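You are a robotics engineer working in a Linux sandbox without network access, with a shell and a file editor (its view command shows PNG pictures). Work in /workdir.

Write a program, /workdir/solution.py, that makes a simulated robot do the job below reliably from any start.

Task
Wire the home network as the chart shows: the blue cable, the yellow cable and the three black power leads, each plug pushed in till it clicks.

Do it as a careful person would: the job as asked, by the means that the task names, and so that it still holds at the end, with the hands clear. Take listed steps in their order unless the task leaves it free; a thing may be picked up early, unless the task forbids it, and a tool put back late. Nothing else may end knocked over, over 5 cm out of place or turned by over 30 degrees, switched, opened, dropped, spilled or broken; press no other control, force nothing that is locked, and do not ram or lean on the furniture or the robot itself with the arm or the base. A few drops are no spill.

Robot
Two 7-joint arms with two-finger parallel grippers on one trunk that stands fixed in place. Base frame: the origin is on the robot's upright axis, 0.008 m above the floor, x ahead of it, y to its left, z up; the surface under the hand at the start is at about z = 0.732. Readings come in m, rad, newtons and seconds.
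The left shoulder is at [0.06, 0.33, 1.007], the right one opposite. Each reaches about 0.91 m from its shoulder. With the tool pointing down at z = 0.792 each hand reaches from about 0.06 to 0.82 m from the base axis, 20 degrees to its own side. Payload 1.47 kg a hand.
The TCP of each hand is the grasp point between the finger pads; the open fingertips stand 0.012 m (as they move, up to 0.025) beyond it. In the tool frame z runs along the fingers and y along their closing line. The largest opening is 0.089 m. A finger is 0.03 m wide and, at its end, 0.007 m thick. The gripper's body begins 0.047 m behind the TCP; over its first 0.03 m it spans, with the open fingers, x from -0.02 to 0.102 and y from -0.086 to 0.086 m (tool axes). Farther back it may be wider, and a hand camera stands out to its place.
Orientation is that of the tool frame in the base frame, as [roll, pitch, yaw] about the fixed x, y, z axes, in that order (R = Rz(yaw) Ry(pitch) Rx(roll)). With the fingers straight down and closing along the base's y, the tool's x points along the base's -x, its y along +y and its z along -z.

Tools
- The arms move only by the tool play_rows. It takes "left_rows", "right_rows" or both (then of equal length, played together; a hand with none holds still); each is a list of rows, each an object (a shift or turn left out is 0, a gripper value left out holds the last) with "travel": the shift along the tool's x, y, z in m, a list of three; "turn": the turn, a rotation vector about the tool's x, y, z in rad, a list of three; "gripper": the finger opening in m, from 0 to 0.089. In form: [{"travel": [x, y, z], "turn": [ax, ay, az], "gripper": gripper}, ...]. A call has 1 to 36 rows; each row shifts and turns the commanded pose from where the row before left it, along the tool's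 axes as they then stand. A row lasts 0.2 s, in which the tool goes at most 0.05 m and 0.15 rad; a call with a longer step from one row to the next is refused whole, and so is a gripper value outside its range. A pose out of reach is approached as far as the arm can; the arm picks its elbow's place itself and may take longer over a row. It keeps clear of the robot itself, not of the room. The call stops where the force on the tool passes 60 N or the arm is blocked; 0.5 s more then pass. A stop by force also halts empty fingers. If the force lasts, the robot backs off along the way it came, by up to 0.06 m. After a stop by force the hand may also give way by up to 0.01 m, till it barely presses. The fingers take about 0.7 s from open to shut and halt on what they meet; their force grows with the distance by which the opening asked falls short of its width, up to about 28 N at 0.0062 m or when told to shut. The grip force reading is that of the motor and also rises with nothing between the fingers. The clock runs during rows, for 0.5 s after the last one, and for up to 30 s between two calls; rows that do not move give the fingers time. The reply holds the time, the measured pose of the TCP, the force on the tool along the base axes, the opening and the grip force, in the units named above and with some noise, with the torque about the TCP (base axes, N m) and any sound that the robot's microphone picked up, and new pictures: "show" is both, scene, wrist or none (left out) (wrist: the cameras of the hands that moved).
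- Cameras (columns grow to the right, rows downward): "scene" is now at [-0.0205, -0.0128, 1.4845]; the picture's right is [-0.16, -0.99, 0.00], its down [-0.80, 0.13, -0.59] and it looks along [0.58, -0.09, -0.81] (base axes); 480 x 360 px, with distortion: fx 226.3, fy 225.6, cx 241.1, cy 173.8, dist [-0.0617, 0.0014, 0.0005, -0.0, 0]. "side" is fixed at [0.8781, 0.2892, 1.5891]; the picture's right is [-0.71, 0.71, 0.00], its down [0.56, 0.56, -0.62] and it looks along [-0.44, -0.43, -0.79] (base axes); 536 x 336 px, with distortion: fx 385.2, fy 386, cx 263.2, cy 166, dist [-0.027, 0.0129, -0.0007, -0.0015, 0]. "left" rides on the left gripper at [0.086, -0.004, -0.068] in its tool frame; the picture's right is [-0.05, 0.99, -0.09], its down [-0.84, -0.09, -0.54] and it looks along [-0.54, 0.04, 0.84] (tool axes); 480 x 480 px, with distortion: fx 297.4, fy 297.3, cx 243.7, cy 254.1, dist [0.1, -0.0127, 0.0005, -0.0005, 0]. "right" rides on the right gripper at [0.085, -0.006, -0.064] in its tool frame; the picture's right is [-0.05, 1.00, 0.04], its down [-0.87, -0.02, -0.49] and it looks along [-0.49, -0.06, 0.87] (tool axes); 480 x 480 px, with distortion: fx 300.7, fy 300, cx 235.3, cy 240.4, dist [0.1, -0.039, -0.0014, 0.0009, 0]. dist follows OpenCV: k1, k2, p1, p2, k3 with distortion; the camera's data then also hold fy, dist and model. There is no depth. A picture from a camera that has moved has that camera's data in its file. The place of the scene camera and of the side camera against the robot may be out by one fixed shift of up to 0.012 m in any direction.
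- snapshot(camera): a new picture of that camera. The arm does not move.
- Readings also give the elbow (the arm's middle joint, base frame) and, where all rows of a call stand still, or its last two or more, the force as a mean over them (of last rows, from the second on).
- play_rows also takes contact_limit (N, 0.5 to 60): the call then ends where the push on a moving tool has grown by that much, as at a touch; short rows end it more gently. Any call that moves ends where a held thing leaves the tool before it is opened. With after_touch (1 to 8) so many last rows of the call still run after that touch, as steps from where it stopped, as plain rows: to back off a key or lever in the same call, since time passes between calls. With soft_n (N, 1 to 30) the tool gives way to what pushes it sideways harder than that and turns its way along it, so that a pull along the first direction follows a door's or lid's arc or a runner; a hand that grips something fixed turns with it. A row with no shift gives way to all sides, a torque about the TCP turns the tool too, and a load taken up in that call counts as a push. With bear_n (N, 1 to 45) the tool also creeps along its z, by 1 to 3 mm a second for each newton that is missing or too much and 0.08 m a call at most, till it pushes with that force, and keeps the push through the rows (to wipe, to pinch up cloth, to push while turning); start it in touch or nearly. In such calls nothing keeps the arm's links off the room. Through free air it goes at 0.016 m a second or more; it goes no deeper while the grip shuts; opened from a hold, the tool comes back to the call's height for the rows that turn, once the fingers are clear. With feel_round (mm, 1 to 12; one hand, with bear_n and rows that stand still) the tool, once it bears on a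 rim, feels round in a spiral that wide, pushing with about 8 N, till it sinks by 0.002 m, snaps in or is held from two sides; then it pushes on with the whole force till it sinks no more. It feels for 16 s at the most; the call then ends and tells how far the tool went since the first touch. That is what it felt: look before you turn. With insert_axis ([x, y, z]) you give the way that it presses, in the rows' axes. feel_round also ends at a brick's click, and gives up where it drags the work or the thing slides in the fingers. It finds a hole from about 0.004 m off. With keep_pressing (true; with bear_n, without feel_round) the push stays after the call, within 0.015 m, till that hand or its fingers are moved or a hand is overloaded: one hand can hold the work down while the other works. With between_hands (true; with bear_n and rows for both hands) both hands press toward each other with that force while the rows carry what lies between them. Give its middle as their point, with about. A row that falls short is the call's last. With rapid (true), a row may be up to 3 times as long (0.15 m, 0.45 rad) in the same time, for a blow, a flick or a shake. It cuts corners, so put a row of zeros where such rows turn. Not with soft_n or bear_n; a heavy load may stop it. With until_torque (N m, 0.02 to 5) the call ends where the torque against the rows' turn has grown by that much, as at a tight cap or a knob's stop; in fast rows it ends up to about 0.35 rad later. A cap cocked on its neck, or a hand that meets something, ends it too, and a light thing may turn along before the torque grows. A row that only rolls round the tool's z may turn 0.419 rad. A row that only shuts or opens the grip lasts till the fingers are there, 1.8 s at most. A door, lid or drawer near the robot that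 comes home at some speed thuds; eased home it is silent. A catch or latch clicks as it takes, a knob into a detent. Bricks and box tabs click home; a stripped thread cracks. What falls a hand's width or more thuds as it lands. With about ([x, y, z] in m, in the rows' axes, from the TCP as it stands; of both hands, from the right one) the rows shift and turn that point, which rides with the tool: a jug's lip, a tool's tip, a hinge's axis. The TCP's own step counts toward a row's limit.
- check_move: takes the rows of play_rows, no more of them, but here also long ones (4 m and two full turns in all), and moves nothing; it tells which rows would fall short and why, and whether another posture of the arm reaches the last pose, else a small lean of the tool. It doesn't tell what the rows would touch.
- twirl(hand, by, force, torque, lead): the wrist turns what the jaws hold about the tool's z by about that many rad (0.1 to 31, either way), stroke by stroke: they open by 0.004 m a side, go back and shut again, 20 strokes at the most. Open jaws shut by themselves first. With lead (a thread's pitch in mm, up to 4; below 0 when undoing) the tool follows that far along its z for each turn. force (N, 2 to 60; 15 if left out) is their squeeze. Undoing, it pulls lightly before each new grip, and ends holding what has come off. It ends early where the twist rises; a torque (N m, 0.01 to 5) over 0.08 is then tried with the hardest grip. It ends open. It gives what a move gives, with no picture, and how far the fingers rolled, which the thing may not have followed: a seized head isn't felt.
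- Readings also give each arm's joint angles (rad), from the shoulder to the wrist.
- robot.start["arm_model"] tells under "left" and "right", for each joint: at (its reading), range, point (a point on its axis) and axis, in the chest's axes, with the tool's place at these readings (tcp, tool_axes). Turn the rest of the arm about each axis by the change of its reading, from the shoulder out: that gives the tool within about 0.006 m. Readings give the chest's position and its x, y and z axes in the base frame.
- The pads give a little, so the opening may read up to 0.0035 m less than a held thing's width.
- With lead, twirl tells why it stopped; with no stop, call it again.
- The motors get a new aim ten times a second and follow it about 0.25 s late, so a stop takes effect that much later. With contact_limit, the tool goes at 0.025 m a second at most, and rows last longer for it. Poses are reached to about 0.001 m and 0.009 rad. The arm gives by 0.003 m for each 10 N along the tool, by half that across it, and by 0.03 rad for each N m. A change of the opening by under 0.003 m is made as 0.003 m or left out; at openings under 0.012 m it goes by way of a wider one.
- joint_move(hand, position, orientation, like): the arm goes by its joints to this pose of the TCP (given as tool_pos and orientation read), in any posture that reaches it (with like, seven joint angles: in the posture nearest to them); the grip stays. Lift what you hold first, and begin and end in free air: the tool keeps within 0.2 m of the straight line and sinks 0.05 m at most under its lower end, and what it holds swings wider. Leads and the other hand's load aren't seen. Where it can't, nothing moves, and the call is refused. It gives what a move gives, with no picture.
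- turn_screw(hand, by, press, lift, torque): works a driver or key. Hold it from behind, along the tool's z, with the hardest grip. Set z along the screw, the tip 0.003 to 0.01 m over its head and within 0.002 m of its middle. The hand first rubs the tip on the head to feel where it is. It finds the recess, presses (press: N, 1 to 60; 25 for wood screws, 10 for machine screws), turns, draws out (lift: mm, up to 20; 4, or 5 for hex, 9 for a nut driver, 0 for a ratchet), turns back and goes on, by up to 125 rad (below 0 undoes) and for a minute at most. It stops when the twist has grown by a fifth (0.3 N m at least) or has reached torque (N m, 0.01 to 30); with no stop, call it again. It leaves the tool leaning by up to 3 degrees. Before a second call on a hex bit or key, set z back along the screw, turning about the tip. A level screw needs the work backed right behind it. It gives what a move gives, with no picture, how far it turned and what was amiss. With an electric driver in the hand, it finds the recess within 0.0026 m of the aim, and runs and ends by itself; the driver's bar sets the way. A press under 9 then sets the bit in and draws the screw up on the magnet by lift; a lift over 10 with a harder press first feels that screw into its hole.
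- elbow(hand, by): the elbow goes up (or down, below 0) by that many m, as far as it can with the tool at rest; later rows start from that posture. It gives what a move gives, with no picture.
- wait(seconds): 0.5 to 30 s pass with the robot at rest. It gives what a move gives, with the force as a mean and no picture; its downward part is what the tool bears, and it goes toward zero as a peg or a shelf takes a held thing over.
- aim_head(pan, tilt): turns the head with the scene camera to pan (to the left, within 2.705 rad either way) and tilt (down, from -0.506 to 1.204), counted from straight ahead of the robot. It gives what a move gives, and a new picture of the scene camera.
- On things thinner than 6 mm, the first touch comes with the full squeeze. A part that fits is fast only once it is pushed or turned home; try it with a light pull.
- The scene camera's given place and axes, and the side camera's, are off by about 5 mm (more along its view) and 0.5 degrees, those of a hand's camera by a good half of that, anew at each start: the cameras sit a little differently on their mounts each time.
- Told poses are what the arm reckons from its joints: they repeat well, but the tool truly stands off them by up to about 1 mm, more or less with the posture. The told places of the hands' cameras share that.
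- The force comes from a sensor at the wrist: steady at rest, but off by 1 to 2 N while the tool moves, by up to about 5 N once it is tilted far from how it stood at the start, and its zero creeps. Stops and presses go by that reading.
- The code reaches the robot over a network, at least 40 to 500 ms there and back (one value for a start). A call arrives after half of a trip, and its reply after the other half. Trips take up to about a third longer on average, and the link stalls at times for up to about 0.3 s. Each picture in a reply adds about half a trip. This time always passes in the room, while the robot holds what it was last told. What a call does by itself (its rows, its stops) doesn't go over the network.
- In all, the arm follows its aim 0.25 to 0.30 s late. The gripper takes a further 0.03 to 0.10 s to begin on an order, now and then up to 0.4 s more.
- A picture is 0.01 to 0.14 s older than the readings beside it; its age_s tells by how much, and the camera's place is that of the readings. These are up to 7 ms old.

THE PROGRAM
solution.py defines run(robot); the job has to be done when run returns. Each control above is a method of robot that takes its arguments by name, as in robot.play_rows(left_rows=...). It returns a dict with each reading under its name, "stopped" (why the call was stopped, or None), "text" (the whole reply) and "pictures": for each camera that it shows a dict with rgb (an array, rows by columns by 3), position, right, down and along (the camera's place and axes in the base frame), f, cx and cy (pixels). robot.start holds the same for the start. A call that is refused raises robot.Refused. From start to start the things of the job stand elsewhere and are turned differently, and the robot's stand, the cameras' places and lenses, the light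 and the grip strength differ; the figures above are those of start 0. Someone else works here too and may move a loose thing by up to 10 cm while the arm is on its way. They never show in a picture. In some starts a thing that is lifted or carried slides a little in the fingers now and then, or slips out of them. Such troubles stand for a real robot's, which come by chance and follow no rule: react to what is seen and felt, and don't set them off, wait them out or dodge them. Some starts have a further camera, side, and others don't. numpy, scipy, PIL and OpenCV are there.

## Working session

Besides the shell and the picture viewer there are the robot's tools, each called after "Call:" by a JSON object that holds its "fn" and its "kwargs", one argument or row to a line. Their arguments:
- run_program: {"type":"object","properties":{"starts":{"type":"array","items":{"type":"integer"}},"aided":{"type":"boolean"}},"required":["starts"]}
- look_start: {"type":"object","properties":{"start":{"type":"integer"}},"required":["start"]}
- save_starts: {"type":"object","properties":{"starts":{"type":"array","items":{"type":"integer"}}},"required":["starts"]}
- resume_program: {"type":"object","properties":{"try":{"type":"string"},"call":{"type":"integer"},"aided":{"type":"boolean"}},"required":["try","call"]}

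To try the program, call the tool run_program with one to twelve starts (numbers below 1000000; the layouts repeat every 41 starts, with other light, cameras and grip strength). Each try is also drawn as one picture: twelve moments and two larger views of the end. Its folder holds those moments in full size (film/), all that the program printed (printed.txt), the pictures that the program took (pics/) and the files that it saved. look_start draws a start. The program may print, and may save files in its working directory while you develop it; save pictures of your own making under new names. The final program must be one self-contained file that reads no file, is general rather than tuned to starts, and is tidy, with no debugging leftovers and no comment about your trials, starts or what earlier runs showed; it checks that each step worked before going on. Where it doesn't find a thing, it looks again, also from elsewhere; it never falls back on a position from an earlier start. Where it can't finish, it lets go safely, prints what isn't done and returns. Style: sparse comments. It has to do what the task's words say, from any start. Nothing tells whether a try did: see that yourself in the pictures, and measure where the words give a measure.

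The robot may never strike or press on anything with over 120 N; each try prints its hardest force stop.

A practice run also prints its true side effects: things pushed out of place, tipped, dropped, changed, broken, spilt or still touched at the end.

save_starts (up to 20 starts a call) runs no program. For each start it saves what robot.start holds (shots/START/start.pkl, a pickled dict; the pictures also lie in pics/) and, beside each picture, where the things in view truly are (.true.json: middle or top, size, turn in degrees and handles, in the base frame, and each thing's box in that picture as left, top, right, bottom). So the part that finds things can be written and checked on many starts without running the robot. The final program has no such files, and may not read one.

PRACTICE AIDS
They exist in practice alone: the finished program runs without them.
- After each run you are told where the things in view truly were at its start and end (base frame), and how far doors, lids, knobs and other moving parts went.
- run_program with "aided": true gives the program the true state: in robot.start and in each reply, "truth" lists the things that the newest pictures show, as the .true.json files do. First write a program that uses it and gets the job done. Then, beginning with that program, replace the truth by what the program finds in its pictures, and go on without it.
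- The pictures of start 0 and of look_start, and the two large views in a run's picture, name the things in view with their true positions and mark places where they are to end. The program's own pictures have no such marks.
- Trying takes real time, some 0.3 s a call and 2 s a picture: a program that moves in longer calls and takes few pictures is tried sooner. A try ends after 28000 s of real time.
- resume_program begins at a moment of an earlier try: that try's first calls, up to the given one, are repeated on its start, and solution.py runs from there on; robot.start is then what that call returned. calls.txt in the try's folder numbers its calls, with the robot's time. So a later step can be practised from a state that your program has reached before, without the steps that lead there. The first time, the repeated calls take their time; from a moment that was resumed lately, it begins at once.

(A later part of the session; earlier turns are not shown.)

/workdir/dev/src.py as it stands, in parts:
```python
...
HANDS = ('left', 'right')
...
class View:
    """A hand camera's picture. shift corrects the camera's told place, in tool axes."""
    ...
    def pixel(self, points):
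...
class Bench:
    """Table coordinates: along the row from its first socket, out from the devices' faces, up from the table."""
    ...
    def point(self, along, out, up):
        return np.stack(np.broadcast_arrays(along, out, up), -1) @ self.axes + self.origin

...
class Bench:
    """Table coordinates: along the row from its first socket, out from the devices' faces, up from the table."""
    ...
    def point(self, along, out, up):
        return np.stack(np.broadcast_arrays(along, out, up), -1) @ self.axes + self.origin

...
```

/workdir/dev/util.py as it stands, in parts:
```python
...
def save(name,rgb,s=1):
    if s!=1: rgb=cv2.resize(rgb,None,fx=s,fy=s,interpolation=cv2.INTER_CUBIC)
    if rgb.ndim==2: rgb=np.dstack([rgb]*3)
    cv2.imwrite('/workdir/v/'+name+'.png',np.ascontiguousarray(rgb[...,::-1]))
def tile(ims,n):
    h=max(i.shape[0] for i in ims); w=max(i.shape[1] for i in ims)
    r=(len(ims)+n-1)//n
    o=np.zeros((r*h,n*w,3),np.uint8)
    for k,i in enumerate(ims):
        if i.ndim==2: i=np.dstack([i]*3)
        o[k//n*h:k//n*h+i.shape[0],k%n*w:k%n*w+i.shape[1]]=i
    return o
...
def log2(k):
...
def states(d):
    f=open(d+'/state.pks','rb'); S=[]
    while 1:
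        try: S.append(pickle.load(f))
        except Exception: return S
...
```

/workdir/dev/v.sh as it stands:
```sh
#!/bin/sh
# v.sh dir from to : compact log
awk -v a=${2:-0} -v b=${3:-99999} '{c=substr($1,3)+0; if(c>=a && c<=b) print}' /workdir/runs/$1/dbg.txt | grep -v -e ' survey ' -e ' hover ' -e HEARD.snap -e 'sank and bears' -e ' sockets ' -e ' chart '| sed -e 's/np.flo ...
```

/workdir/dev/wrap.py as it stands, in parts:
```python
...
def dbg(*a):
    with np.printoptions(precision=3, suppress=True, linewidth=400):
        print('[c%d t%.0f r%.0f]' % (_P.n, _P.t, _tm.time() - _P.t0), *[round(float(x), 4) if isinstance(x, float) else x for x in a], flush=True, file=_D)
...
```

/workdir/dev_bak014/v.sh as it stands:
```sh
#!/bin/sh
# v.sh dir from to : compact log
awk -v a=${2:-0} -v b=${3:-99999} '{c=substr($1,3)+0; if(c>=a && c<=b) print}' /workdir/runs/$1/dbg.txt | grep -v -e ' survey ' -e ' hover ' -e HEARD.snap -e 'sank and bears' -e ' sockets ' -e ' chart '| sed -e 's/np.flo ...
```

Call:
{"fn": "run_program", "kwargs": {
  "starts": [0,2,9,10,12,18,19,25,26,29,37,40],
  "aided": true
}}

```text
start 0: the program ran to its end; ended at 2352 s after 931 calls; force stops 0; side effects: none; picture: runs/015_start0/film.png
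truly, at the start (base frame, m): blue network cable middle [0.397, -0.168, 0.735]; blue network plug middle [0.347, 0.12, 0.739], turned 26.0 degrees; blue network plug middle [0.325, -0.452, 0.739], turned 153.0 degrees; yellow network cable middle [0.449, -0.022, 0.735]; yellow network plug middle [0.408, 0.192, 0.739], turned 33.0 degrees; yellow network plug middle [0.443, -0.245, 0.739], turned 175.0 degrees; black power lead middle [0.468, -0.226, 0.735]; black power plug middle [0.508, 0.051, 0.738], turned -13.0 degrees; black power plug middle [0.45, -0.506, 0.738], turned 164.0 degrees; black power lead middle [0.477, -0.003, 0.734]; black power plug middle [0.443, 0.272, 0.738], turned 5.0 degrees; black power plug middle [0.487, -0.284, 0.738], turned -178.0 degrees; black power lead middle [0.51, -0.091, 0.734]; black power plug middle [0.562, 0.158, 0.738], turned -40.0 degrees; black power plug middle [0.503, -0.363, 0.738], turned 173.0 degrees
truly, at the end (base frame, m): blue network cable middle [0.437, -0.203, 0.742]; blue network plug middle [0.537, -0.072, 0.741], turned -116.0 degrees; blue network plug middle [0.562, -0.406, 0.775], turned -100.0 degrees; yellow network cable middle [0.463, -0.012, 0.738]; yellow network plug middle [0.55, 0.133, 0.74], turned -81.0 degrees; yellow network plug middle [0.527, -0.205, 0.74], turned -144.0 degrees; black power lead middle [0.444, -0.311, 0.751]; black power plug middle [0.58, -0.267, 0.776], turned -98.0 degrees; black power plug middle [0.315, -0.526, 0.741], turned 67.0 degrees; black power lead middle [0.52, -0.006, 0.745]; black power plug middle [0.623, 0.204, 0.776], turned -91.0 degrees; black power plug middle [0.585, -0.173, 0.774], turned -93.0 degrees; black power lead middle [0.445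, -0.282, 0.739]; black power plug middle [0.39, -0.214, 0.738], turned -25.0 degrees; black power plug middle [0.434, -0.537, 0.738], turned 5.0 degrees
Stopped: dev time limit
Not done: a black plug is not plugged in
Not done: a black plug is not plugged in
Not done: a black plug is not plugged in
Not done: a black plug is not plugged in
Not done: a black plug is not plugged in
Not done: a black plug is not plugged in
Not done: a yellow plug is not plugged in
Not done: a yellow plug is not plugged in
Not done: a blue plug is not plugged in
Not done: a blue plug is not plugged in
real time 3355

start 2: the program ran to its end; ended at 1828 s after 863 calls; force stops 0; side effects: none; picture: runs/015_start2/film.png
truly, at the start (base frame, m): blue network cable middle [0.347, -0.026, 0.751]; blue network plug middle [0.338, 0.274, 0.754], turned -3.0 degrees; blue network plug middle [0.434, -0.312, 0.754], turned -154.0 degrees; yellow network cable middle [0.33, 0.06, 0.753]; yellow network plug middle [0.3, 0.278, 0.754], turned 0.0 degrees; yellow network plug middle [0.42, -0.139, 0.754], turned -146.0 degrees; black power lead middle [0.488, -0.138, 0.751]; black power plug middle [0.468, 0.137, 0.754], turned -5.0 degrees; black power plug middle [0.553, -0.41, 0.754], turned -174.0 degrees; black power lead middle [0.447, 0.065, 0.751]; black power plug middle [0.403, 0.343, 0.754], turned 10.0 degrees; black power plug middle [0.463, -0.214, 0.754], turned 179.0 degrees; black power lead middle [0.495, 0.008, 0.751]; black power plug middle [0.467, 0.258, 0.754], turned -23.0 degrees; black power plug middle [0.544, -0.246, 0.754], turned 174.0 degrees
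truly, at the end (base frame, m): blue network cable middle [0.424, -0.082, 0.754]; blue network plug middle [0.402, 0.209, 0.755], turned 165.0 degrees; blue network plug middle [0.542, -0.354, 0.754], turned 27.0 degrees; yellow network cable middle [0.416, 0.055, 0.755]; yellow network plug middle [0.452, 0.276, 0.755], turned 158.0 degrees; yellow network plug middle [0.381, -0.166, 0.755], turned 80.0 degrees; black power lead middle [0.491, -0.192, 0.763]; black power plug middle [0.6, -0.163, 0.792], turned -87.0 degrees; black power plug middle [0.606, -0.258, 0.792], turned 132.0 degrees; black power lead middle [0.483, 0.11, 0.765]; black power plug middle [0.573, 0.311, 0.792], turned -87.0 degrees; black power plug middle [0.595, -0.068, 0.792], turned -86.0 degrees; black power lead middle [0.533, -0.076, 0.767]; black power plug middle [0.589, 0.027, 0.792], turned -87.0 degrees; black power plug middle [0.597, -0.115, 0.792], turned -87.0 degrees
Stopped: dev time limit
Not done: a yellow plug is not plugged in
Not done: a yellow plug is not plugged in
Not done: a blue plug is not plugged in
Not done: a blue plug is not plugged in
real time 2024

start 9: the program ran to its end; ended at 810 s after 338 calls; force stops 1, the hardest at 60 N; side effects: none; picture: runs/015_start9/film.png
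truly, at the start (base frame, m): blue network cable middle [0.372, 0.093, 0.752]; blue network plug middle [0.385, 0.395, 0.754], turned -1.0 degrees; blue network plug middle [0.345, -0.207, 0.754], turned 175.0 degrees; yellow network cable middle [0.386, 0.056, 0.754]; yellow network plug middle [0.354, 0.277, 0.755], turned 10.0 degrees; yellow network plug middle [0.414, -0.165, 0.754], turned -172.0 degrees; black power lead middle [0.499, 0.021, 0.752]; black power plug middle [0.412, 0.245, 0.754], turned -15.0 degrees; black power plug middle [0.546, -0.214, 0.754], turned 161.0 degrees; black power lead middle [0.507, 0.208, 0.752]; black power plug middle [0.525, 0.473, 0.754], turned 1.0 degrees; black power plug middle [0.532, -0.061, 0.754], turned 177.0 degrees; black power lead middle [0.538, 0.091, 0.75]; black power plug middle [0.473, 0.357, 0.754], turned 43.0 degrees; black power plug middle [0.593, -0.183, 0.754], turned -173.0 degrees
truly, at the end (base frame, m): blue network cable middle [0.448, -0.009, 0.765]; blue network plug middle [0.559, 0.181, 0.791], turned -86.0 degrees; blue network plug middle [0.586, -0.194, 0.792], turned -86.0 degrees; yellow network cable middle [0.466, 0.251, 0.781]; yellow network plug middle [0.546, 0.359, 0.792], turned -84.0 degrees; yellow network plug middle [0.552, 0.268, 0.792], turned -83.0 degrees; black power lead middle [0.481, -0.05, 0.77]; black power plug middle [0.574, -0.054, 0.792], turned -87.0 degrees; black power plug middle [0.581, -0.149, 0.792], turned -19.0 degrees; black power lead middle [0.471, 0.198, 0.765]; black power plug middle [0.539, 0.42, 0.792], turned -86.0 degrees; black power plug middle [0.567, 0.042, 0.792], turned -86.0 degrees; black power lead middle [0.481, 0.058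, 0.764]; black power plug middle [0.56, 0.136, 0.792], turned -86.0 degrees; black power plug middle [0.571, -0.006, 0.792], turned -66.0 degrees
real time 1182

start 10: the program ran to its end; ended at 1075 s after 395 calls; force stops 0; side effects: none; picture: runs/015_start10/film.png
truly, at the start (base frame, m): blue network cable middle [0.405, -0.143, 0.734]; blue network plug middle [0.409, 0.144, 0.738], turned 16.0 degrees; blue network plug middle [0.425, -0.41, 0.738], turned -139.0 degrees; yellow network cable middle [0.471, 0.036, 0.736]; yellow network plug middle [0.462, 0.251, 0.738], turned -20.0 degrees; yellow network plug middle [0.537, -0.174, 0.739], turned -169.0 degrees; black power lead middle [0.506, -0.02, 0.736]; black power plug middle [0.586, 0.235, 0.738], turned 17.0 degrees; black power plug middle [0.42, -0.258, 0.738], turned -149.0 degrees; black power lead middle [0.665, -0.135, 0.735]; black power plug middle [0.647, 0.128, 0.738], turned 23.0 degrees; black power plug middle [0.61, -0.393, 0.738], turned 145.0 degrees; black power lead middle [0.619, -0.126, 0.734]; black power plug middle [0.689, 0.145, 0.738], turned -11.0 degrees; black power plug middle [0.532, -0.392, 0.738], turned 156.0 degrees
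truly, at the end (base frame, m): blue network cable middle [0.559, -0.148, 0.75]; blue network plug middle [0.684, 0.042, 0.775], turned -90.0 degrees; blue network plug middle [0.685, -0.335, 0.776], turned -90.0 degrees; yellow network cable middle [0.568, 0.168, 0.754]; yellow network plug middle [0.684, 0.221, 0.776], turned -91.0 degrees; yellow network plug middle [0.684, 0.13, 0.775], turned -90.0 degrees; black power lead middle [0.579, 0.077, 0.751]; black power plug middle [0.682, 0.281, 0.776], turned -89.0 degrees; black power plug middle [0.682, -0.098, 0.776], turned -89.0 degrees; black power lead middle [0.631, -0.197, 0.752]; black power plug middle [0.683, -0.194, 0.776], turned -90.0 degrees; black power plug middle [0.683, -0.289, 0.776], turned -90.0 degrees; black power lead middle [0.611, -0.094, 0.747]; black power plug middle [0.682, -0.004, 0.776], turned -90.0 degrees; black power plug middle [0.682, -0.146, 0.775], turned -90.0 degrees
real time 1270

start 12: the program ran to its end; ended at 679 s after 265 calls; force stops 0; side effects: none; picture: runs/015_start12/film.png
truly, at the start (base frame, m): blue network cable middle [0.292, -0.1, 0.75]; blue network plug middle [0.27, 0.199, 0.753], turned -12.0 degrees; blue network plug middle [0.385, -0.378, 0.753], turned -141.0 degrees; yellow network cable middle [0.386, -0.038, 0.75]; yellow network plug middle [0.349, 0.173, 0.753], turned 18.0 degrees; yellow network plug middle [0.331, -0.243, 0.753], turned 149.0 degrees; black power lead middle [0.44, -0.099, 0.75]; black power plug middle [0.41, 0.129, 0.753], turned -3.0 degrees; black power plug middle [0.433, -0.355, 0.753], turned -172.0 degrees; black power lead middle [0.461, 0.103, 0.749]; black power plug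 middle [0.361, 0.366, 0.753], turned 21.0 degrees; black power plug middle [0.579, -0.152, 0.753], turned -148.0 degrees; black power lead middle [0.507, 0.009, 0.749]; black power plug middle [0.42, 0.275, 0.753], turned 19.0 degrees; black power plug middle [0.586, -0.256, 0.753], turned -153.0 degrees
truly, at the end (base frame, m): blue network cable middle [0.447, -0.13, 0.765]; blue network plug middle [0.551, 0.077, 0.79], turned -84.0 degrees; blue network plug middle [0.591, -0.298, 0.79], turned -85.0 degrees; yellow network cable middle [0.422, 0.194, 0.77]; yellow network plug middle [0.531, 0.255, 0.791], turned -84.0 degrees; yellow network plug middle [0.541, 0.164, 0.79], turned -84.0 degrees; black power lead middle [0.49, -0.147, 0.776]; black power plug middle [0.575, -0.158, 0.791], turned -84.0 degrees; black power plug middle [0.586, -0.252, 0.79], turned -84.0 degrees; black power lead middle [0.433, 0.113, 0.764]; black power plug middle [0.522, 0.314, 0.79], turned -84.0 degrees; black power plug middle [0.565, -0.063, 0.791], turned -84.0 degrees; black power lead middle [0.49, -0.056, 0.763]; black power plug middle [0.554, 0.031, 0.791], turned -84.0 degrees; black power plug middle [0.568, -0.11, 0.789], turned -85.0 degrees
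real time 944

start 18: the program ran to its end; ended at 795 s after 306 calls; force stops 0; side effects: none; picture: runs/015_start18/film.png
truly, at the start (base frame, m): blue network cable middle [0.252, -0.097, 0.743]; blue network plug middle [0.317, 0.176, 0.748], turned -37.0 degrees; blue network plug middle [0.276, -0.394, 0.748], turned 178.0 degrees; yellow network cable middle [0.432, -0.054, 0.744]; yellow network plug middle [0.414, 0.155, 0.748], turned 33.0 degrees; yellow network plug middle [0.338, -0.243, 0.748], turned 126.0 degrees; black power lead middle [0.432, -0.174, 0.744]; black power plug middle [0.513, 0.089, 0.747], turned -11.0 degrees; black power plug middle [0.434, -0.415, 0.747], turned -135.0 degrees; black power lead middle [0.507, -0.021, 0.744]; black power plug middle [0.573, 0.252, 0.747], turned -7.0 degrees; black power plug middle [0.467, -0.29, 0.747], turned -154.0 degrees; black power lead middle [0.491, 0.029, 0.744]; black power plug middle [0.499, 0.3, 0.747], turned 11.0 degrees; black power plug middle [0.471, -0.233, 0.747], turned 141.0 degrees; wiring chart middle [0.81, -0.161, 0.876], turned -94.0 degrees
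truly, at the end (base frame, m): blue network cable middle [0.41, -0.129, 0.761]; blue network plug middle [0.556, 0.046, 0.786], turned -96.0 degrees; blue network plug middle [0.517, -0.329, 0.785], turned -96.0 degrees; yellow network cable middle [0.455, 0.184, 0.764]; yellow network plug middle [0.575, 0.224, 0.785], turned -96.0 degrees; yellow network plug middle [0.566, 0.134, 0.785], turned -96.0 degrees; black power lead middle [0.434, -0.174, 0.765]; black power plug middle [0.52, -0.283, 0.786], turned -96.0 degrees; black power lead middle [0.409, -0.033, 0.758]; black power plug middle [0.55, 0.001, 0.785], turned -96.0 degrees; black power plug middle [0.535, -0.141, 0.786], turned -96.0 degrees; black power lead middle [0.473, 0.088, 0.756]; black power plug middle [0.58, 0.284, 0.785], turned -96.0 degrees; black power plug middle [0.54, -0.093, 0.785], turned -95.0 degrees
real time 1099

start 19: the program ran to its end; ended at 1369 s after 544 calls; force stops 0; side effects: none; picture: runs/015_start19/film.png
truly, at the start (base frame, m): blue network cable middle [0.232, -0.201, 0.735]; blue network plug middle [0.262, 0.101, 0.739], turned -1.0 degrees; blue network plug middle [0.229, -0.499, 0.739], turned -162.0 degrees; yellow network cable middle [0.385, 0.05, 0.736]; yellow network plug middle [0.372, 0.268, 0.739], turned -8.0 degrees; yellow network plug middle [0.357, -0.169, 0.739], turned 162.0 degrees; black power lead middle [0.406, -0.2, 0.736]; black power plug middle [0.475, 0.052, 0.738], turned -28.0 degrees; black power plug middle [0.367, -0.462, 0.738], turned -171.0 degrees; black power lead middle [0.452, 0.003, 0.734]; black power plug middle [0.432, 0.284, 0.738], turned 4.0 degrees; black power plug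 middle [0.47, -0.278, 0.738], turned -176.0 degrees; black power lead middle [0.379, -0.135, 0.735]; black power plug middle [0.313, 0.124, 0.738], turned 40.0 degrees; black power plug middle [0.44, -0.389, 0.738], turned -136.0 degrees; wiring chart middle [0.763, -0.127, 0.857], turned -87.0 degrees
truly, at the end (base frame, m): blue network cable middle [0.381, -0.194, 0.751]; blue network plug middle [0.512, -0.009, 0.776], turned -90.0 degrees; blue network plug middle [0.507, -0.385, 0.776], turned -91.0 degrees; yellow network cable middle [0.355, 0.061, 0.75]; yellow network plug middle [0.514, 0.17, 0.776], turned -90.0 degrees; yellow network plug middle [0.277, 0.037, 0.743], turned -35.0 degrees; black power lead middle [0.396, -0.228, 0.75]; black power plug middle [0.507, -0.244, 0.776], turned -92.0 degrees; black power plug middle [0.506, -0.34, 0.776], turned -58.0 degrees; black power lead middle [0.402, 0.044, 0.748]; black power plug middle [0.514, 0.23, 0.776], turned -90.0 degrees; black power plug middle [0.508, -0.148, 0.776], turned -91.0 degrees; black power lead middle [0.388, -0.076, 0.749]; black power plug middle [0.51, -0.054, 0.776], turned -91.0 degrees; black power plug middle [0.507, -0.197, 0.776], turned -91.0 degrees
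Not done: a yellow plug is not plugged in
real time 1799

start 25: the program ran to its end; ended at 844 s after 331 calls; force stops 0; side effects: none; picture: runs/015_start25/film.png
truly, at the start (base frame, m): blue network cable middle [0.412, 0.01, 0.738]; blue network plug middle [0.378, 0.248, 0.739], turned -50.0 degrees; blue network plug middle [0.364, -0.245, 0.738], turned 139.0 degrees; yellow network cable middle [0.334, 0.049, 0.735]; yellow network plug middle [0.292, 0.252, 0.738], turned 34.0 degrees; yellow network plug middle [0.29, -0.162, 0.738], turned 177.0 degrees; black power lead middle [0.467, 0.038, 0.734]; black power plug middle [0.42, 0.282, 0.738], turned 64.0 degrees; black power plug middle [0.48, -0.209, 0.738], turned 179.0 degrees; black power lead middle [0.441, -0.093, 0.735]; black power plug middle [0.42, 0.146, 0.738], turned 57.0 degrees; black power plug middle [0.418, -0.34, 0.738], turned 131.0 degrees; black power lead middle [0.497, -0.041, 0.734]; black power plug middle [0.513, 0.235, 0.738], turned -17.0 degrees; black power plug middle [0.56, -0.309, 0.738], turned -167.0 degrees
truly, at the end (base frame, m): blue network cable middle [0.43, -0.147, 0.751]; blue network plug middle [0.547, 0.047, 0.775], turned -88.0 degrees; blue network plug middle [0.56, -0.329, 0.776], turned -89.0 degrees; yellow network cable middle [0.461, 0.12, 0.765]; yellow network plug middle [0.541, 0.226, 0.776], turned -87.0 degrees; yellow network plug middle [0.544, 0.135, 0.776], turned -87.0 degrees; black power lead middle [0.471, 0.056, 0.745]; black power plug middle [0.537, 0.286, 0.776], turned -88.0 degrees; black power plug middle [0.55, -0.093, 0.776], turned -88.0 degrees; black power lead middle [0.444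, -0.188, 0.747]; black power plug middle [0.554, -0.189, 0.776], turned -88.0 degrees; black power plug middle [0.557, -0.284, 0.775], turned -88.0 degrees; black power lead middle [0.471, -0.066, 0.751]; black power plug middle [0.547, 0.001, 0.776], turned -88.0 degrees; black power plug middle [0.552, -0.141, 0.775], turned -25.0 degrees
real time 1237

start 26: the program ran to its end; ended at 746 s after 304 calls; force stops 0; side effects: none; picture: runs/015_start26/film.png
truly, at the start (base frame, m): blue network cable middle [0.431, -0.127, 0.734]; blue network plug middle [0.38, 0.168, 0.737], turned 8.0 degrees; blue network plug middle [0.48, -0.418, 0.737], turned -154.0 degrees; yellow network cable middle [0.43, 0.074, 0.733]; yellow network plug middle [0.454, 0.295, 0.737], turned -19.0 degrees; yellow network plug middle [0.41, -0.149, 0.737], turned 173.0 degrees; black power lead middle [0.474, 0.065, 0.735]; black power plug middle [0.498, 0.33, 0.736], turned 21.0 degrees; black power plug middle [0.485, -0.173, 0.737], turned 153.0 degrees; black power lead middle [0.541, -0.035, 0.733]; black power plug middle [0.562, 0.231, 0.736], turned -38.0 degrees; black power plug middle [0.463, -0.293, 0.736], turned 152.0 degrees; black power lead middle [0.642, -0.14, 0.733]; black power plug middle [0.677, 0.139, 0.736], turned -5.0 degrees; black power plug middle [0.63, -0.421, 0.736], turned 175.0 degrees
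truly, at the end (base frame, m): blue network cable middle [0.53, -0.107, 0.749]; blue network plug middle [0.667, 0.054, 0.774], turned -95.0 degrees; blue network plug middle [0.639, -0.321, 0.774], turned -95.0 degrees; yellow network cable middle [0.563, 0.18, 0.753]; yellow network plug middle [0.681, 0.233, 0.774], turned -96.0 degrees; yellow network plug middle [0.674, 0.142, 0.774], turned -94.0 degrees; black power lead middle [0.582, 0.082, 0.743]; black power plug middle [0.683, 0.292, 0.774], turned -94.0 degrees; black power plug middle [0.655, -0.085, 0.774], turned -94.0 degrees; black power lead middle [0.577, -0.071, 0.748]; black power plug middle [0.662, 0.009, 0.774], turned -95.0 degrees; black power plug middle [0.651, -0.133, 0.774], turned -94.0 degrees; black power lead middle [0.604, -0.175, 0.75]; black power plug middle [0.648, -0.181, 0.774], turned -94.0 degrees; black power plug middle [0.641, -0.276, 0.774], turned 86.0 degrees
real time 1011

start 29: the program ran to its end; ended at 715 s after 301 calls; force stops 0; side effects: none; picture: runs/015_start29/film.png
truly, at the start (base frame, m): blue network cable middle [0.281, -0.112, 0.735]; blue network plug middle [0.265, 0.19, 0.738], turned 6.0 degrees; blue network plug middle [0.299, -0.411, 0.738], turned -165.0 degrees; yellow network cable middle [0.3, -0.033, 0.735]; yellow network plug middle [0.286, 0.188, 0.738], turned -13.0 degrees; yellow network plug middle [0.329, -0.254, 0.738], turned -179.0 degrees; black power lead middle [0.466, -0.159, 0.736]; black power plug middle [0.456, 0.092, 0.738], turned 29.0 degrees; black power plug middle [0.439, -0.417, 0.738], turned -164.0 degrees; black power lead middle [0.491, -0.058, 0.734]; black power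 plug middle [0.522, 0.22, 0.738], turned -10.0 degrees; black power plug middle [0.523, -0.327, 0.738], turned -150.0 degrees; black power lead middle [0.449, 0.039, 0.735]; black power plug middle [0.325, 0.267, 0.738], turned 67.0 degrees; black power plug middle [0.543, -0.22, 0.738], turned -155.0 degrees
truly, at the end (base frame, m): blue network cable middle [0.431, -0.154, 0.75]; blue network plug middle [0.536, 0.046, 0.775], turned -83.0 degrees; blue network plug middle [0.577, -0.329, 0.776], turned -84.0 degrees; yellow network cable middle [0.408, 0.155, 0.755]; yellow network plug middle [0.517, 0.224, 0.776], turned -84.0 degrees; yellow network plug middle [0.527, 0.133, 0.776], turned -83.0 degrees; black power lead middle [0.481, -0.199, 0.754]; black power plug middle [0.56, -0.189, 0.776], turned -84.0 degrees; black power plug middle [0.57, -0.283, 0.776], turned 45.0 degrees; black power lead middle [0.42, -0.109, 0.746]; black power plug middle [0.54, 0.0, 0.776], turned -84.0 degrees; black power plug middle [0.555, -0.141, 0.776], turned -84.0 degrees; black power lead middle [0.426, 0.074, 0.749]; black power plug middle [0.509, 0.283, 0.776], turned -83.0 degrees; black power plug middle [0.55, -0.094, 0.776], turned -83.0 degrees
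real time 1004

start 37: the program ran to its end; ended at 804 s after 329 calls; force stops 0; side effects: none; picture: runs/015_start37/film.png
truly, at the start (base frame, m): blue network cable middle [0.38, -0.026, 0.749]; blue network plug middle [0.398, 0.277, 0.752], turned -3.0 degrees; blue network plug middle [0.362, -0.328, 0.752], turned 177.0 degrees; yellow network cable middle [0.543, 0.092, 0.75]; yellow network plug middle [0.63, 0.295, 0.752], turned -15.0 degrees; yellow network plug middle [0.426, -0.097, 0.753], turned 147.0 degrees; black power lead middle [0.467, -0.122, 0.749]; black power plug middle [0.503, 0.157, 0.752], turned -6.0 degrees; black power plug middle [0.438, -0.401, 0.752], turned 172.0 degrees; black power lead middle [0.488, 0.013, 0.748]; black power plug middle [0.466, 0.292, 0.752], turned 2.0 degrees; black power plug middle [0.508, -0.266, 0.752], turned -177.0 degrees; black power lead middle [0.619, -0.032, 0.748]; black power plug middle [0.656, 0.24, 0.752], turned -12.0 degrees; black power plug middle [0.581, -0.303, 0.752], turned 148.0 degrees
truly, at the end (base frame, m): blue network cable middle [0.512, -0.118, 0.765]; blue network plug middle [0.645, 0.066, 0.79], turned -92.0 degrees; blue network plug middle [0.632, -0.311, 0.79], turned -92.0 degrees; yellow network cable middle [0.584, 0.127, 0.779]; yellow network plug middle [0.65, 0.244, 0.79], turned -89.0 degrees; yellow network plug middle [0.647, 0.153, 0.79], turned -90.0 degrees; black power lead middle [0.591, -0.098, 0.785]; black power plug middle [0.635, -0.169, 0.79], turned -95.0 degrees; black power plug middle [0.632, -0.264, 0.79], turned -149.0 degrees; black power lead middle [0.567, 0.105, 0.764]; black power plug middle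 [0.651, 0.305, 0.79], turned -92.0 degrees; black power plug middle [0.638, -0.074, 0.79], turned -92.0 degrees; black power lead middle [0.566, -0.023, 0.762]; black power plug middle [0.641, 0.02, 0.79], turned -93.0 degrees; black power plug middle [0.637, -0.122, 0.79], turned -91.0 degrees
real time 1197

start 40: the program ran to its end; ended at 1132 s after 498 calls; force stops 0; side effects: none; picture: runs/015_start40/film.png
truly, at the start (base frame, m): blue network cable middle [0.33, -0.111, 0.753]; blue network plug middle [0.274, 0.185, 0.755], turned 17.0 degrees; blue network plug middle [0.322, -0.409, 0.755], turned 166.0 degrees; yellow network cable middle [0.303, 0.094, 0.755]; yellow network plug middle [0.304, 0.279, 0.76], turned 41.0 degrees; yellow network plug middle [0.257, -0.12, 0.755], turned 171.0 degrees; black power lead middle [0.333, 0.017, 0.752]; black power plug middle [0.402, 0.289, 0.754], turned -12.0 degrees; black power plug middle [0.258, -0.251, 0.754], turned 152.0 degrees; black power lead middle [0.352, 0.096, 0.751]; black power plug middle [0.376, 0.373, 0.754], turned 1.0 degrees; black power plug middle [0.402, -0.172, 0.754], turned -157.0 degrees; black power lead middle [0.48, -0.028, 0.751]; black power plug middle [0.52, 0.241, 0.754], turned -13.0 degrees; black power plug middle [0.49, -0.269, 0.754], turned -132.0 degrees
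truly, at the end (base frame, m): blue network cable middle [0.374, -0.121, 0.76]; blue network plug middle [0.546, 0.045, 0.792], turned -95.0 degrees; blue network plug middle [0.299, -0.403, 0.755], turned 168.0 degrees; yellow network cable middle [0.453, 0.191, 0.771]; yellow network plug middle [0.562, 0.223, 0.792], turned -94.0 degrees; yellow network plug middle [0.554, 0.133, 0.792], turned -95.0 degrees; black power lead middle [0.417, -0.182, 0.767]; black power plug middle [0.523, -0.19, 0.792], turned -96.0 degrees; black power plug middle [0.514, -0.285, 0.792], turned -94.0 degrees; black power lead middle [0.442, 0.111, 0.765]; black power plug middle [0.566, 0.283, 0.792], turned -95.0 degrees; black power plug middle [0.531, -0.094, 0.792], turned -95.0 degrees; black power lead middle [0.415, -0.068, 0.764]; black power plug middle [0.54, -0.001, 0.792], turned -96.0 degrees; black power plug middle [0.527, -0.142, 0.792], turned -95.0 degrees
Not done: a blue plug is not plugged in
real time 1430
```

```bash
cd /workdir/dev && ./w.sh 015_start0 0 330 | cut -c1-170; ./w.sh 015_start2 0 480| cut -c1-200; grep -A3 BEHIND ../runs/015_start0/dbg.txt | head -24 | cut -c1-120
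```

```text
 JOINT_MOVE JOINT_MOVE MIX MIX MIX MIX MIX MIX
c28 S r l7(464,153,5,-87)->2 g0/.040 lay(465,220,-96 c0.00)
c45 F r a1(500,107,7,-84)->6 g1/.000 p14:5.9 BEHIND p46:4.5 LOST
c70 F l a1(222,142,7,77)!->6 ERR -58.5 3.1 0.3 -169 t89 g1/.025 short0.0008 spare-0.0087
c85 F r a1(179,137,7,-136)!->6 ERR -13.7 3.6 6.5 166 t89 g1/.103 p14:13.1 BEHIND p46:31.3 LOST
c109 S r a1(421,21,7,-20)->6 ERR 4.0 0.3 0.3 -2 t90 g0/.000 MOVED shortinf spare-1.0000
c121 S r a1(421,20,7,-16)->6 ERR 3.9 0.9 0.3 0 t90 g0/.000 lay(480,130,-27 c0.00)
c139 S r a2(396,26,7,129)->8 g0/.000 lay(285,150,102 c0.00)
c157 F r a1(491,144,7,-39)->6 g1/.010 p14:5.7 BEHIND p46:4.8 LOST
c182 F r a2(280,145,7,148)->8 g1/.000 p14:5.4 BEHIND p46:4.9 LOST
c207 F l a4(49,77,7,50)->5 g1/.000 p14:1.2 F:5.3 BEHIND p46:4.1 LOST MIX haul MIX haul MIX
c250 F l a0(-7,196,7,84)->0 g1/.000 p14:2.5 BEHIND p46:4.2 LOST MIX MIX MIX
c274 F l l6(31,227,7,118)->1 g1/.000 p14:5.7 BEHIND p46:3.4 LOST MIX MIX MIX haul MIX
c306 S r a4(294,2,18,167)!->5 g1/.000 lay(315,80,-35 c0.02) SNAG SNAG MIX
c328 S r a4(294,-2,18,-5)!->5
 JOINT_MOVE JOINT_MOVE MIX MIX MIX MIX MIX MIX
c28 F r u9(610,190,6,-66)->10 g1/.000 short0.0010 spare-0.0130
c42 F r u9(615,189,7,-74)->10 g1/.000 short0.0009 spare-0.0130 JOINT_MOVE
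c58 F r u9(620,189,7,-74)->10 g1/.000 tow0.0476/0.0476 pinch0.0045
c79 F r u9(593,107,7,-81)->10 g1/.026 short0.0015 spare-0.0130
c94 F r u9(596,106,7,-81)->10 g1/.061 short0.0004 spare-0.0130
c109 F r u9(600,104,7,-78)->10 g1/.058 tow0.0556/0.2052 pinch0.0039
c130 F r u9(616,186,7,-78)->10 g1/.000 short0.0001 spare-0.0127 END lay(615,140,-70 c0.00) JOINT_MOVE
c149 F r u9(622,139,7,-78)->10 ERR -1.8 -0.1 2.7 6 t90 g1/.010 short0.0006 spare-0.0130
c164 F r u9(624,134,7,-70)->10 g1/.000 short0.0014 spare-0.0130
c179 F l l6(14,298,7,94)->1 g1/.000 short0.0009 spare-0.0127 END lay(15,210,95 c0.00) SHORT SNARED SHORT SNARED SHORT SNARED SHORT SHORT SHORT SHORT SHORT SHORT SHORT SHORT JOINT_MOVE
c219 F l l6(9,209,7,101)->1 g1/.000 short0.0011 spare-0.0133
c234 F l l6(4,211,7,94)->1 g1/.003 short0.0004 spare-0.0130
c249 F l l6(-1,212,7,94)->1 g1/.005 tow0.0476/0.0476 pinch0.0045
c270 F l l6(-38,112,7,94)->1 g1/.006 short0.0007 spare-0.0130
c285 F l l6(-43,114,7,90)->1 g1/.004 short0.0008 spare-0.0130
c300 F l l6(-47,116,7,90)->1 g1/.005 tow0.0476/0.0476 pinch0.0045
c321 F l l6(-17,159,7,71)->1 g0/.013 short0.0260 spare-1.0000
c336 F l l6(-18,159,7,71)->1 g0/.002 short0.0234 spare-1.0000
c351 F r l7(412,168,7,-78)->2 g1/.000 short0.0002 spare-0.0130 JOINT_MOVE JOINT_MOVE
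c368 F r l7(418,168,7,-81)->2 g1/.000 short0.0007 spare-0.0130 JOINT_MOVE
c384 F r l7(423,168,7,-85)->2 g1/.003 tow0.0476/0.0476 pinch0.0045 JOINT_MOVE
c406 F r l7(394,82,7,-85)->2 g1/.107 short0.0010 spare-0.0127 END lay(405,240,-82 c0.00)
c424 F r l7(410,237,7,-89)!->2 ERR -0.0 -2.4 -1.7 89 t91 g1/.000 short0.0008 spare-0.0130
c439 F r l7(415,239,7,-96)!->2 ERR 0.8 -2.6 -0.7 79 t90 g1/.000 short0.0011 spare-0.0130
c454 F r l7(420,241,7,-100)!->2 ERR 0.3 -2.1 -0.7 84 t90 g1/.000 tow0.0476/0.1289 pinch0.0045 JOINT_MOVE
c476 F r l7(371,157,7,-111)!->2 ERR 2.5 2.6 -1.7 -89 t89 g1/.019
[c60 t164 r189] BEHIND 0.0073
[c61 t171 r201] push 46 depth 4.5 [  2.84   -5.869  16.236 -52.003 -12.592] 0.0073
[c62 t172 r203] LOST 6
[c70 t190 r218] survey black [0.92 0.89 0.88 0.78 0.68 0.45 0.33 0.3  0.26] ['a0(-62,210,7,99 m0.92)', 'a1(222,142,7,77 
--
[c100 t278 r345] BEHIND 0.0
[c101 t282 r348] push 46 depth 31.3 [-3.027  2.676  2.8   14.775  8.42 ] 0.0
[c102 t284 r349] LOST 6
[c109 t298 r360] survey black [0.92 0.86 0.77 0.73 0.7  0.64 0.32 0.24 0.2 ] ['a0(-64,211,7,95 m0.92)', 'a1(421,21,7,-20
--
[c172 t464 r583] BEHIND 0.0077
[c173 t471 r597] push 46 depth 4.8 [  2.538  -5.947  12.741 -53.439  -8.586] 0.0077
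[c174 t473 r600] LOST 6
[c182 t491 r616] survey black [0.96 0.92 0.84 0.65 0.54 0.28 0.25 0.2 ] ['a0(-41,203,7,84 m0.92)', 'a1(375,19,35,0 m0.00
--
[c197 t535 r724] BEHIND 0.0077
[c198 t541 r739] push 46 depth 4.9 [ 1.426 -8.095  7.858 60.999  8.591] 0.0077
[c199 t543 r742] LOST 8
[c200 t544 r745] HEARD snap
--
[c224 t620 r852] BEHIND 0.0079
[c225 t626 r866] push 46 depth 4.1 [ -4.059  -2.553  -1.197 -50.982  17.59 ] 0.0079
[c226 t627 r869] LOST 5
[c234 t645 r885] MIX ['a2(471,19,33,0 m0.00 ERR -4.5 3.2 -11.6 0 t89)', 'a4(288,18,37,0 m0.00)']
```

```bash
cd /workdir/dev && ./w.sh 015_start19 0 400 | cut -c1-200; ./w.sh 015_start40 0 360| cut -c1-200
```

```text
 JOINT_MOVE JOINT_MOVE MIX MIX MIX MIX MIX MIX
c28 S r l7(394,161,6,-104)->2 ERR -2.9 0.7 -0.4 0 t90 g0/.000 lay(390,220,-108 c0.00)
c45 F r a5(506,51,7,-85)->6 g1/.000 p14:2.0 p28:7.5 OK
c65 F r a2(164,46,7,68)->8 g1/.037 p14:0.3 F:4.6 p28:8.1 OK
c88 F l a4(108,210,7,131)->5 g1/.006 p14:3.8 p28:8.5 OK
c108 F l l6(-37,148,7,68)->1 g1/.000 p14:6.2 p28:11.8 OK
c128 F l a0(-53,93,7,105)->0 g1/.007 p14:2.4 p28:7.7 OK
c148 F r l7(422,173,7,-108)->2 g1/.060 p14:-0.3 F:4.0 p28:4.0 p46:4.0 F:4.3 p28:4.3 p46:4.8 F:4.0 p28:4.6 p46:4.9 lay(195,80,0 c0.00) JOINT_MOVE haul
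c188 F l l7(194,78,7,0)!->2 NONE
c196 F r a1(561,129,7,-70)->7 g1/.056 p14:-1.1 F:3.4 p28:7.6 OK
c220 F r a3(694,164,7,-104)->9 ERR -1.1 0.1 0.1 13 t90 g1/.000 p14:2.6 p28:7.4 OK
c241 F r u9(730,289,7,-70)->10 g1/.000 SHORT shortinf spare-1.0000
c254 F r u9(730,288,7,-70)->10 g0/.000 lay(735,240,-67 c0.00)
c273 F r u9(733,239,7,-63)->10 g1/.032 p14:-1.6 F:9.8 OK
c296 S r l7(230,54,7,94)!->2 ERR 5.3 0.4 -5.6 137 t56 g0/.025 short0.0012 spare0.0025 lay(180,220,71 c0.00)
c314 F l u8(141,262,7,86)->4 g1/.001 p14:9.0 p28:12.9 OK
c334 F l l7(214,249,7,75)->2 g1/.000 short0.0015 spare0.0039
c349 F l l7(214,250,7,75)->2 g1/.000 short0.0003 spare0.0039
c364 F l l7(214,249,7,75)->2 g1/.007 tow0.0469/0.0491 pinch0.0043
c386 F l l7(267,237,7,105)->2 g1/.003 short0.0004 spare0.0031
 JOINT_MOVE JOINT_MOVE MIX MIX MIX MIX MIX MIX
c28 F r a5(467,135,6,-62)->6 g1/.019 p14:5.9 p28:9.2 OK
c47 F l a4(43,57,7,80)->5 g1/.000 PAIRS1 p14:4.7 p28:8.8 OK
c72 S r a3(617,29,7,-77)->7 g0/.000 lay(630,100,-83 c0.00)
c90 F l a2(8,178,7,83)->8 g1/.000 p14:2.7 p28:7.2 OK
c110 F l a0(-73,209,7,91)->0 g1/.000 p14:4.3 p28:8.6 OK
c130 F l l6(28,272,7,136)->1 g1/.014 p14:7.2 p28:12.4 OK
c150 F r l7(335,286,7,-111)->2 ERR -3.1 0.8 0.4 0 t90 g1/.009 p14:8.9 p28:12.1 OK
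c170 F r a3(630,99,7,-77)->7 g1/.000 p14:4.7 p28:9.2 OK
c190 F r u9(700,184,7,-88)!->10 ERR -2.3 -0.7 -0.6 70 t90 g1/.003 MOVED shortinf spare-1.0000
c202 F r u9(700,184,7,-88)!->10 ERR -2.4 -0.6 -0.6 71 t90 g1/.000 short0.0010 spare-0.0018 lay(705,140,-92 c0.00)
c220 F r u9(714,138,7,-88)!->10 ERR -2.4 -0.7 -0.6 66 t90 g1/.000 SHORT shortinf spare-1.0000
c232 F r u9(714,138,7,-88)!->10 ERR -2.5 -0.8 -0.6 67 t90 g1/.003 SHORT shortinf spare-1.0000
c244 F r a1(557,272,7,-107)->9 g1/.000 p14:4.1 p28:8.6 OK
c265 F l u8(112,168,7,95)!->4 ERR 0.3 3.1 -0.6 -72 t90 g1/.183 tow0.0634/0.2248 pinch0.0044
c285 F l u8(188,211,7,76)->4 g1/.000 p14:10.7 OK
c304 F r u9(746,132,7,-77)->10 g1/.000 SHORT shortinf spare-1.0000
c316 F r u9(746,132,7,-77)->10 g1/.000 SHORT shortinf spare-1.0000
c328 F r u9(746,132,7,-77)->10 g1/.000 tow0.0476/0.0476 pinch0.0044
c349 F r u9(733,213,7,-77)->10 g1/.000 short0.0004 spare-0.0410
```

```bash
cd /workdir/dev && cat crop.py; cat > z.py <<'E'
# z.py RUN:call ... : zoomed close views of the fetched plug
import sys,re; from util import *; from src import *
ims=[]; cache={}
for a in sys.argv[1:]:
    r,c=a.split(':'); c=int(c); d='/workdir/runs/'+r
    if r not in cache: cache[r]=(log2(d),states(d),open(d+'/dbg.txt').read())
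    L,S,D=cache[r]; st=[s for s in S if s[0]<=c][-1]; b=Bench(st[1],st[2])
    m=[m for m in re.finditer(r'\[c(\d+) [^\]]*\] inspect \w+\((-?\d+),(-?\d+),(-?\d+)',D) if int(m[1])>c][0]
    P=b.point(*[int(x)/1000 for x in m.groups()[1:]]); e=int(m[1]); n=0
    for i in range(e-2,e+3):
        for h in L[i][2]['pictures']:
            if h in HANDS and n<4:
                v=View(L[i][2],h,st[5][h]); u=v.pixel(P); w=int(.075*300/np.linalg.norm(v.eye-P))
                im=cv2.getRectSubPix(v.rgb.astype(np.uint8),(w,w),tuple(map(float,u))); ims.append(lab(cv2.resize(im,(250,250),interpolation=cv2.INTER_CUBIC),'%s %d'%(r[9:],i))); n+=1
    ims+=[np.zeros((250,250,3),np.uint8)]*(4-n)
save('a',tile(ims,4))
E
python3 z.py 015_start19:148 015_start19:334 015_start40:202 015_start2:28 015_start2:149 015_start2:424
```

```text
# crop.py run  c:s,d[,half] ... : crops round a bench point from the pictures of these calls
import sys; from util import *; from src import *
d='/workdir/runs/'+sys.argv[1]; L=log2(d); S=states(d); b=Bench(S[0][1],S[0][2]); shift=S[0][5]; ims=[]
for a in sys.argv[2:]:
    cs,p=a.split(':'); p=list(map(float,p.split(','))); r=int(p[2]) if len(p)>2 else 60
    c0,c1=(list(map(int,cs.split('-')))*2)[:2]
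    for c in range(c0,c1+1):
        for h in L[c][2]['pictures']:
            v=View(L[c][2],h,shift[h]); u=v.pixel(b.point(p[0]/1000,p[1]/1000,0.006))
            if (u>-20).all() and (u<500).all():
                im=cv2.getRectSubPix(v.rgb,(2*r,2*r),tuple(map(float,u))); im=np.clip(im*170/np.percentile(im,80),0,255).astype(np.uint8)
                ims.append(lab(cv2.resize(im,(300,300),interpolation=cv2.INTER_CUBIC),'%d %s'%(c,h[0])))
save('a',tile(ims,min(4,len(ims))))
```

View /workdir/v/a.png

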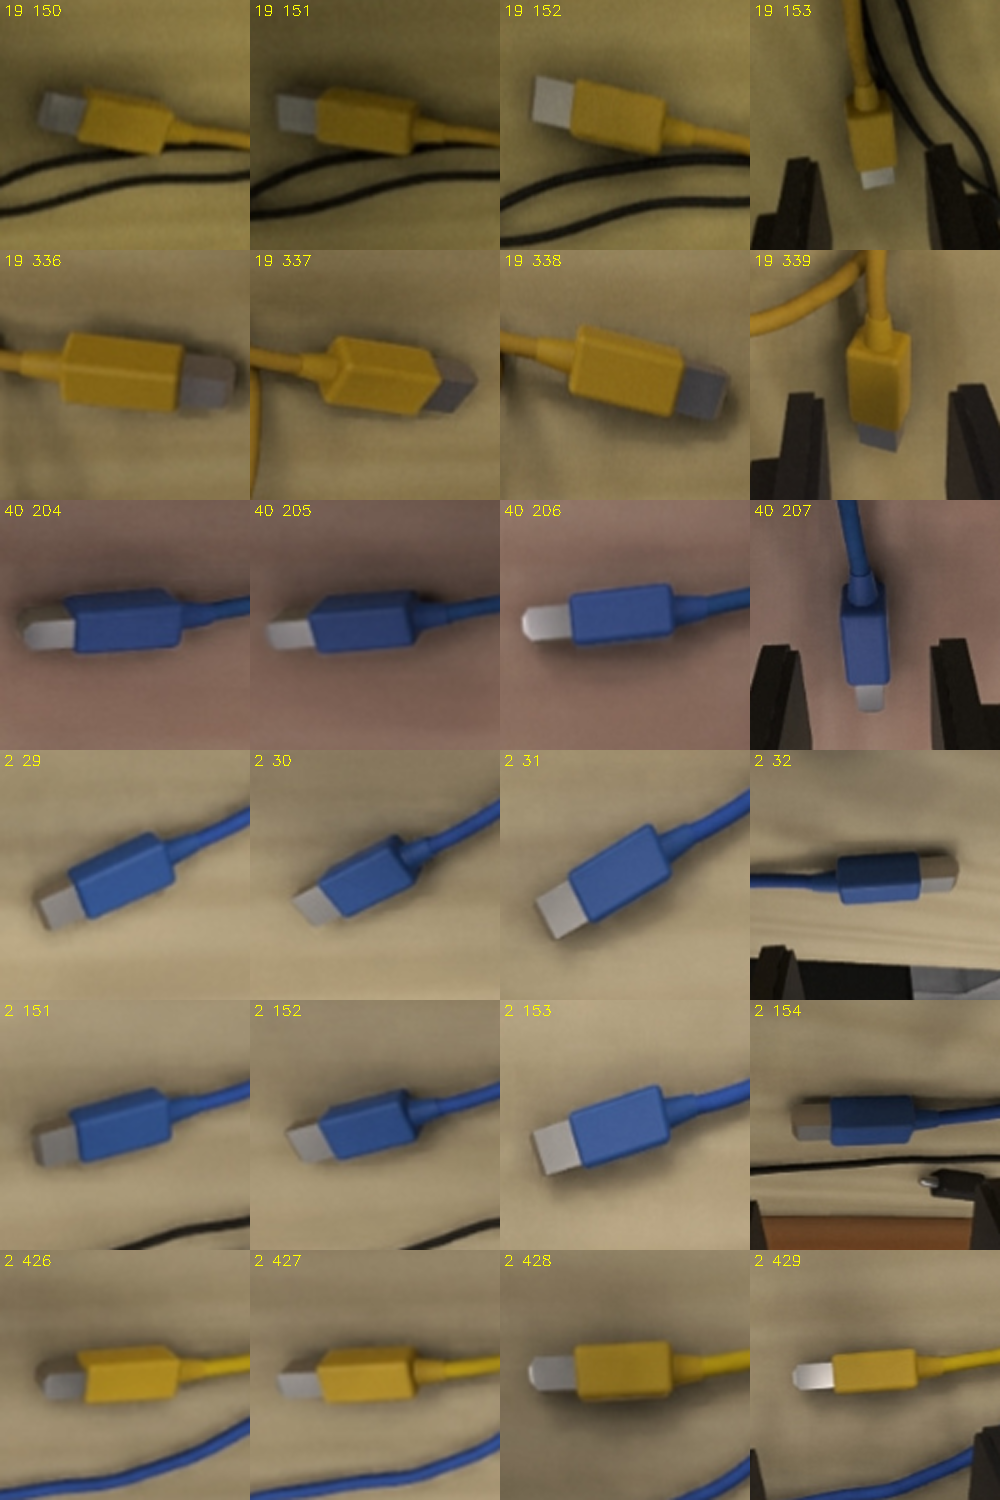

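```bash
cd /workdir/dev && cat x7.py; sh v.sh 015_start19 148 176 | cut -c1-190 | grep -v survey; python3 x7.py 015_start19 157-172; python3 x7.py 015_start19 117-121
```

```text
import sys
from util import *; from src import *
np.set_printoptions(precision=1,suppress=True,linewidth=200)
d='/workdir/runs/'+sys.argv[1];L=log2(d); S=states(d); b=Bench(S[0][1],S[0][2])
for a in sys.argv[2:]:
  c0,c1=map(int,a.split('-')); p0=None
  for i in range(c0,c1+1):
    e=L[i]; r=e[2]; h=[h for h in HANDS if h+'_rows' in e[3]][0]; p,R=tool_pose(r,h)
    if p0 is None: p0,R0=p,R
    print(i,e[0][-12:],'mm',(p-p0)@b.axes.T*1000,'mrad',Rotation.from_matrix(R@R0.T).as_rotvec()@b.axes.T*1000,'F',np.array(r[h+'_contact_force'])@b.axes.T,r[h+'_grasp_force'],r.get('heard'),(r['stopped'] or '')[11:18],len(e[3][h+'_rows']))
  print()
[c148 t393] FETCH right l7(422,173,7,-108 m0.71) socket 2 tries 1 
[c152 t401] inspect l7(423,174,6,-106 m0.67 e -2.4 1.4 -0.4 -1 t88) raw 8.0 [ 0.045 -0.06 ]
[c152 t401] grasp [-1.871 0.12 0.1 ] cov 0.31 ready 1 blocked 0.060 gap 0.064
[c152 t401] ENDS [0. 0.03 0.06 0.09 0.12 0.15 0.18 0.21] [-0.301 0.35 0. ]
[c156 t411] pick short 0.0012 spare 0.0007 [-0.6 0. -0.2] 27.9
[c158 t429] before l7(151,35,43,0 m0.67 e -2.3 0.3 0.3 0 t88)
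[c160 t433] push 14 depth -0.3 [ 1.179 0.735 5.489 -10.712 -3.571] 0.0157
[c163 t450] FEEL depth 4.0 [ 0.179 3.135 1.042 -15.691 20.479] 0.0151
[c164 t454] push 28 depth 4.0 [ 0.379 2.935 8.254 -26.703 14.528] 0.0149
[c165 t459] push 46 depth 4.0 [ 0.579 3.135 7.925 -50.713 0.591] 0.0151
[c168 t471] FEEL depth 4.3 [ 0.679 1.935 4.926 -15.713 0.405] 0.0151
[c169 t474] push 28 depth 4.3 [ 0.879 2.035 5.348 -24.711 -5.567] 0.0151
[c170 t480] push 46 depth 4.8 [ 1.379 2.335 9.144 -52.69 -25.533] 0.0151
[c173 t489] FEEL depth 4.0 [ 0.379 1.635 10.239 -22.711 -6.561] 0.0151
[c174 t493] push 28 depth 4.6 [ 0.679 2.035 10.714 -33.702 -15.534] 0.0151
[c175 t499] push 46 depth 4.9 [ 1.179 2.435 16.324 -61.687 -29.541] 0.0151
157 pick/guarded mm [0. 0. 0.] mrad [0. 0. 0.] F [ 0.1  0.6 -0.9] 27.8 None  4
158 arry/guarded mm [-254.2 -124.3    8.8] mrad [ -88.7   68.2 1858.6] F [0.  0.3 0.2] 28.3 None  23
159 sert/guarded mm [-254.  -130.7    9.9] mrad [ -88.7   68.2 1858.6] F [ 0.2  0.3 -0.1] 28.0 None  3
160 push/guarded mm [-255.  -133.5   10.6] mrad [ -98.8   58.8 1864.9] F [0.2 2.  0.5] 28.2 None row 7 ( 12
161 _step/insert mm [-253.8 -130.3   10.5] mrad [ -88.2   65.3 1865. ] F [0.1 0.2 0.1] 27.6 None  2
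162 sert/guarded mm [-253.9 -130.2    9.6] mrad [ -89.3   65.5 1855.9] F [0.  0.2 0. ] 27.6 None  1
163 /insert/feel mm [-254.  -137.9   13. ] mrad [ -80.    37.2 1861.6] F [1.  1.1 0.5] 27.7 None row 3 ( 3
164 push/guarded mm [-254.2 -138.2   12.8] mrad [ -93.2   31.5 1869.1] F [-1.1  2.5 -0.5] 28.1 None row 16  23
165 push/guarded mm [-254.5 -138.8   13. ] mrad [-122.9   18.9 1869. ] F [3.1 5.2 2.7] 28.2 None row 25  30
166 _step/insert mm [-255.  -131.3   12.7] mrad [-121.3   19.3 1872.1] F [ 0.   0.5 -0.1] 28.0 None  3
167 sert/guarded mm [-253.6 -131.    12.8] mrad [ -90.8   65.4 1858.8] F [ 0.2 -0.2  0.1] 27.7 None  1
168 /insert/feel mm [-254.5 -138.2   11.8] mrad [ -98.6   51.4 1864.7] F [0.9 1.1 0.4] 27.9 None row 3 ( 3
169 push/guarded mm [-254.7 -138.4   11.9] mrad [-110.5   47.2 1865.2] F [0.1 3.  1.1] 28.5 None row 15  22
170 push/guarded mm [-255.3 -139.6   12.2] mrad [-148.5   35.4 1868.6] F [2.5 4.4 2.3] 27.5 None row 26  30
171 _step/insert mm [-254.8 -138.    12. ] mrad [-137.3   44.4 1868.5] F [-0.5 -5.5  1. ] 28.2 None  3
172 sert/guarded mm [-254.5 -124.1    6.7] mrad [ -95.2   55.9 1863.5] F [-0.1  0.   0.1] 28.1 None  4

117 pick/guarded mm [0. 0. 0.] mrad [0. 0. 0.] F [0.2 0.2 0. ] 27.5 None  4
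118 arry/guarded mm [  90.1 -109.8    9. ] mrad [   -4.5     8.4 -1232.3] F [-0.1 -0.1  0.4] 27.6 None  17
119 sert/guarded mm [  89.5 -114.7    8.9] mrad [    0.4    -3.1 -1232.1] F [-0.1  0.   0.1] 28.2 None  2
120 push/guarded mm [  89.6 -124.2    9.4] mrad [    0.4    -3.1 -1232.1] F [ 0.3  0.5 -0.1] 27.9 None row 9 ( 12
121 push/guarded mm [  89.5 -130.     9.6] mrad [   -6.5     2.  -1232.1] F [-0.4  3.   1.3] 28.0 snap row 18  21
```

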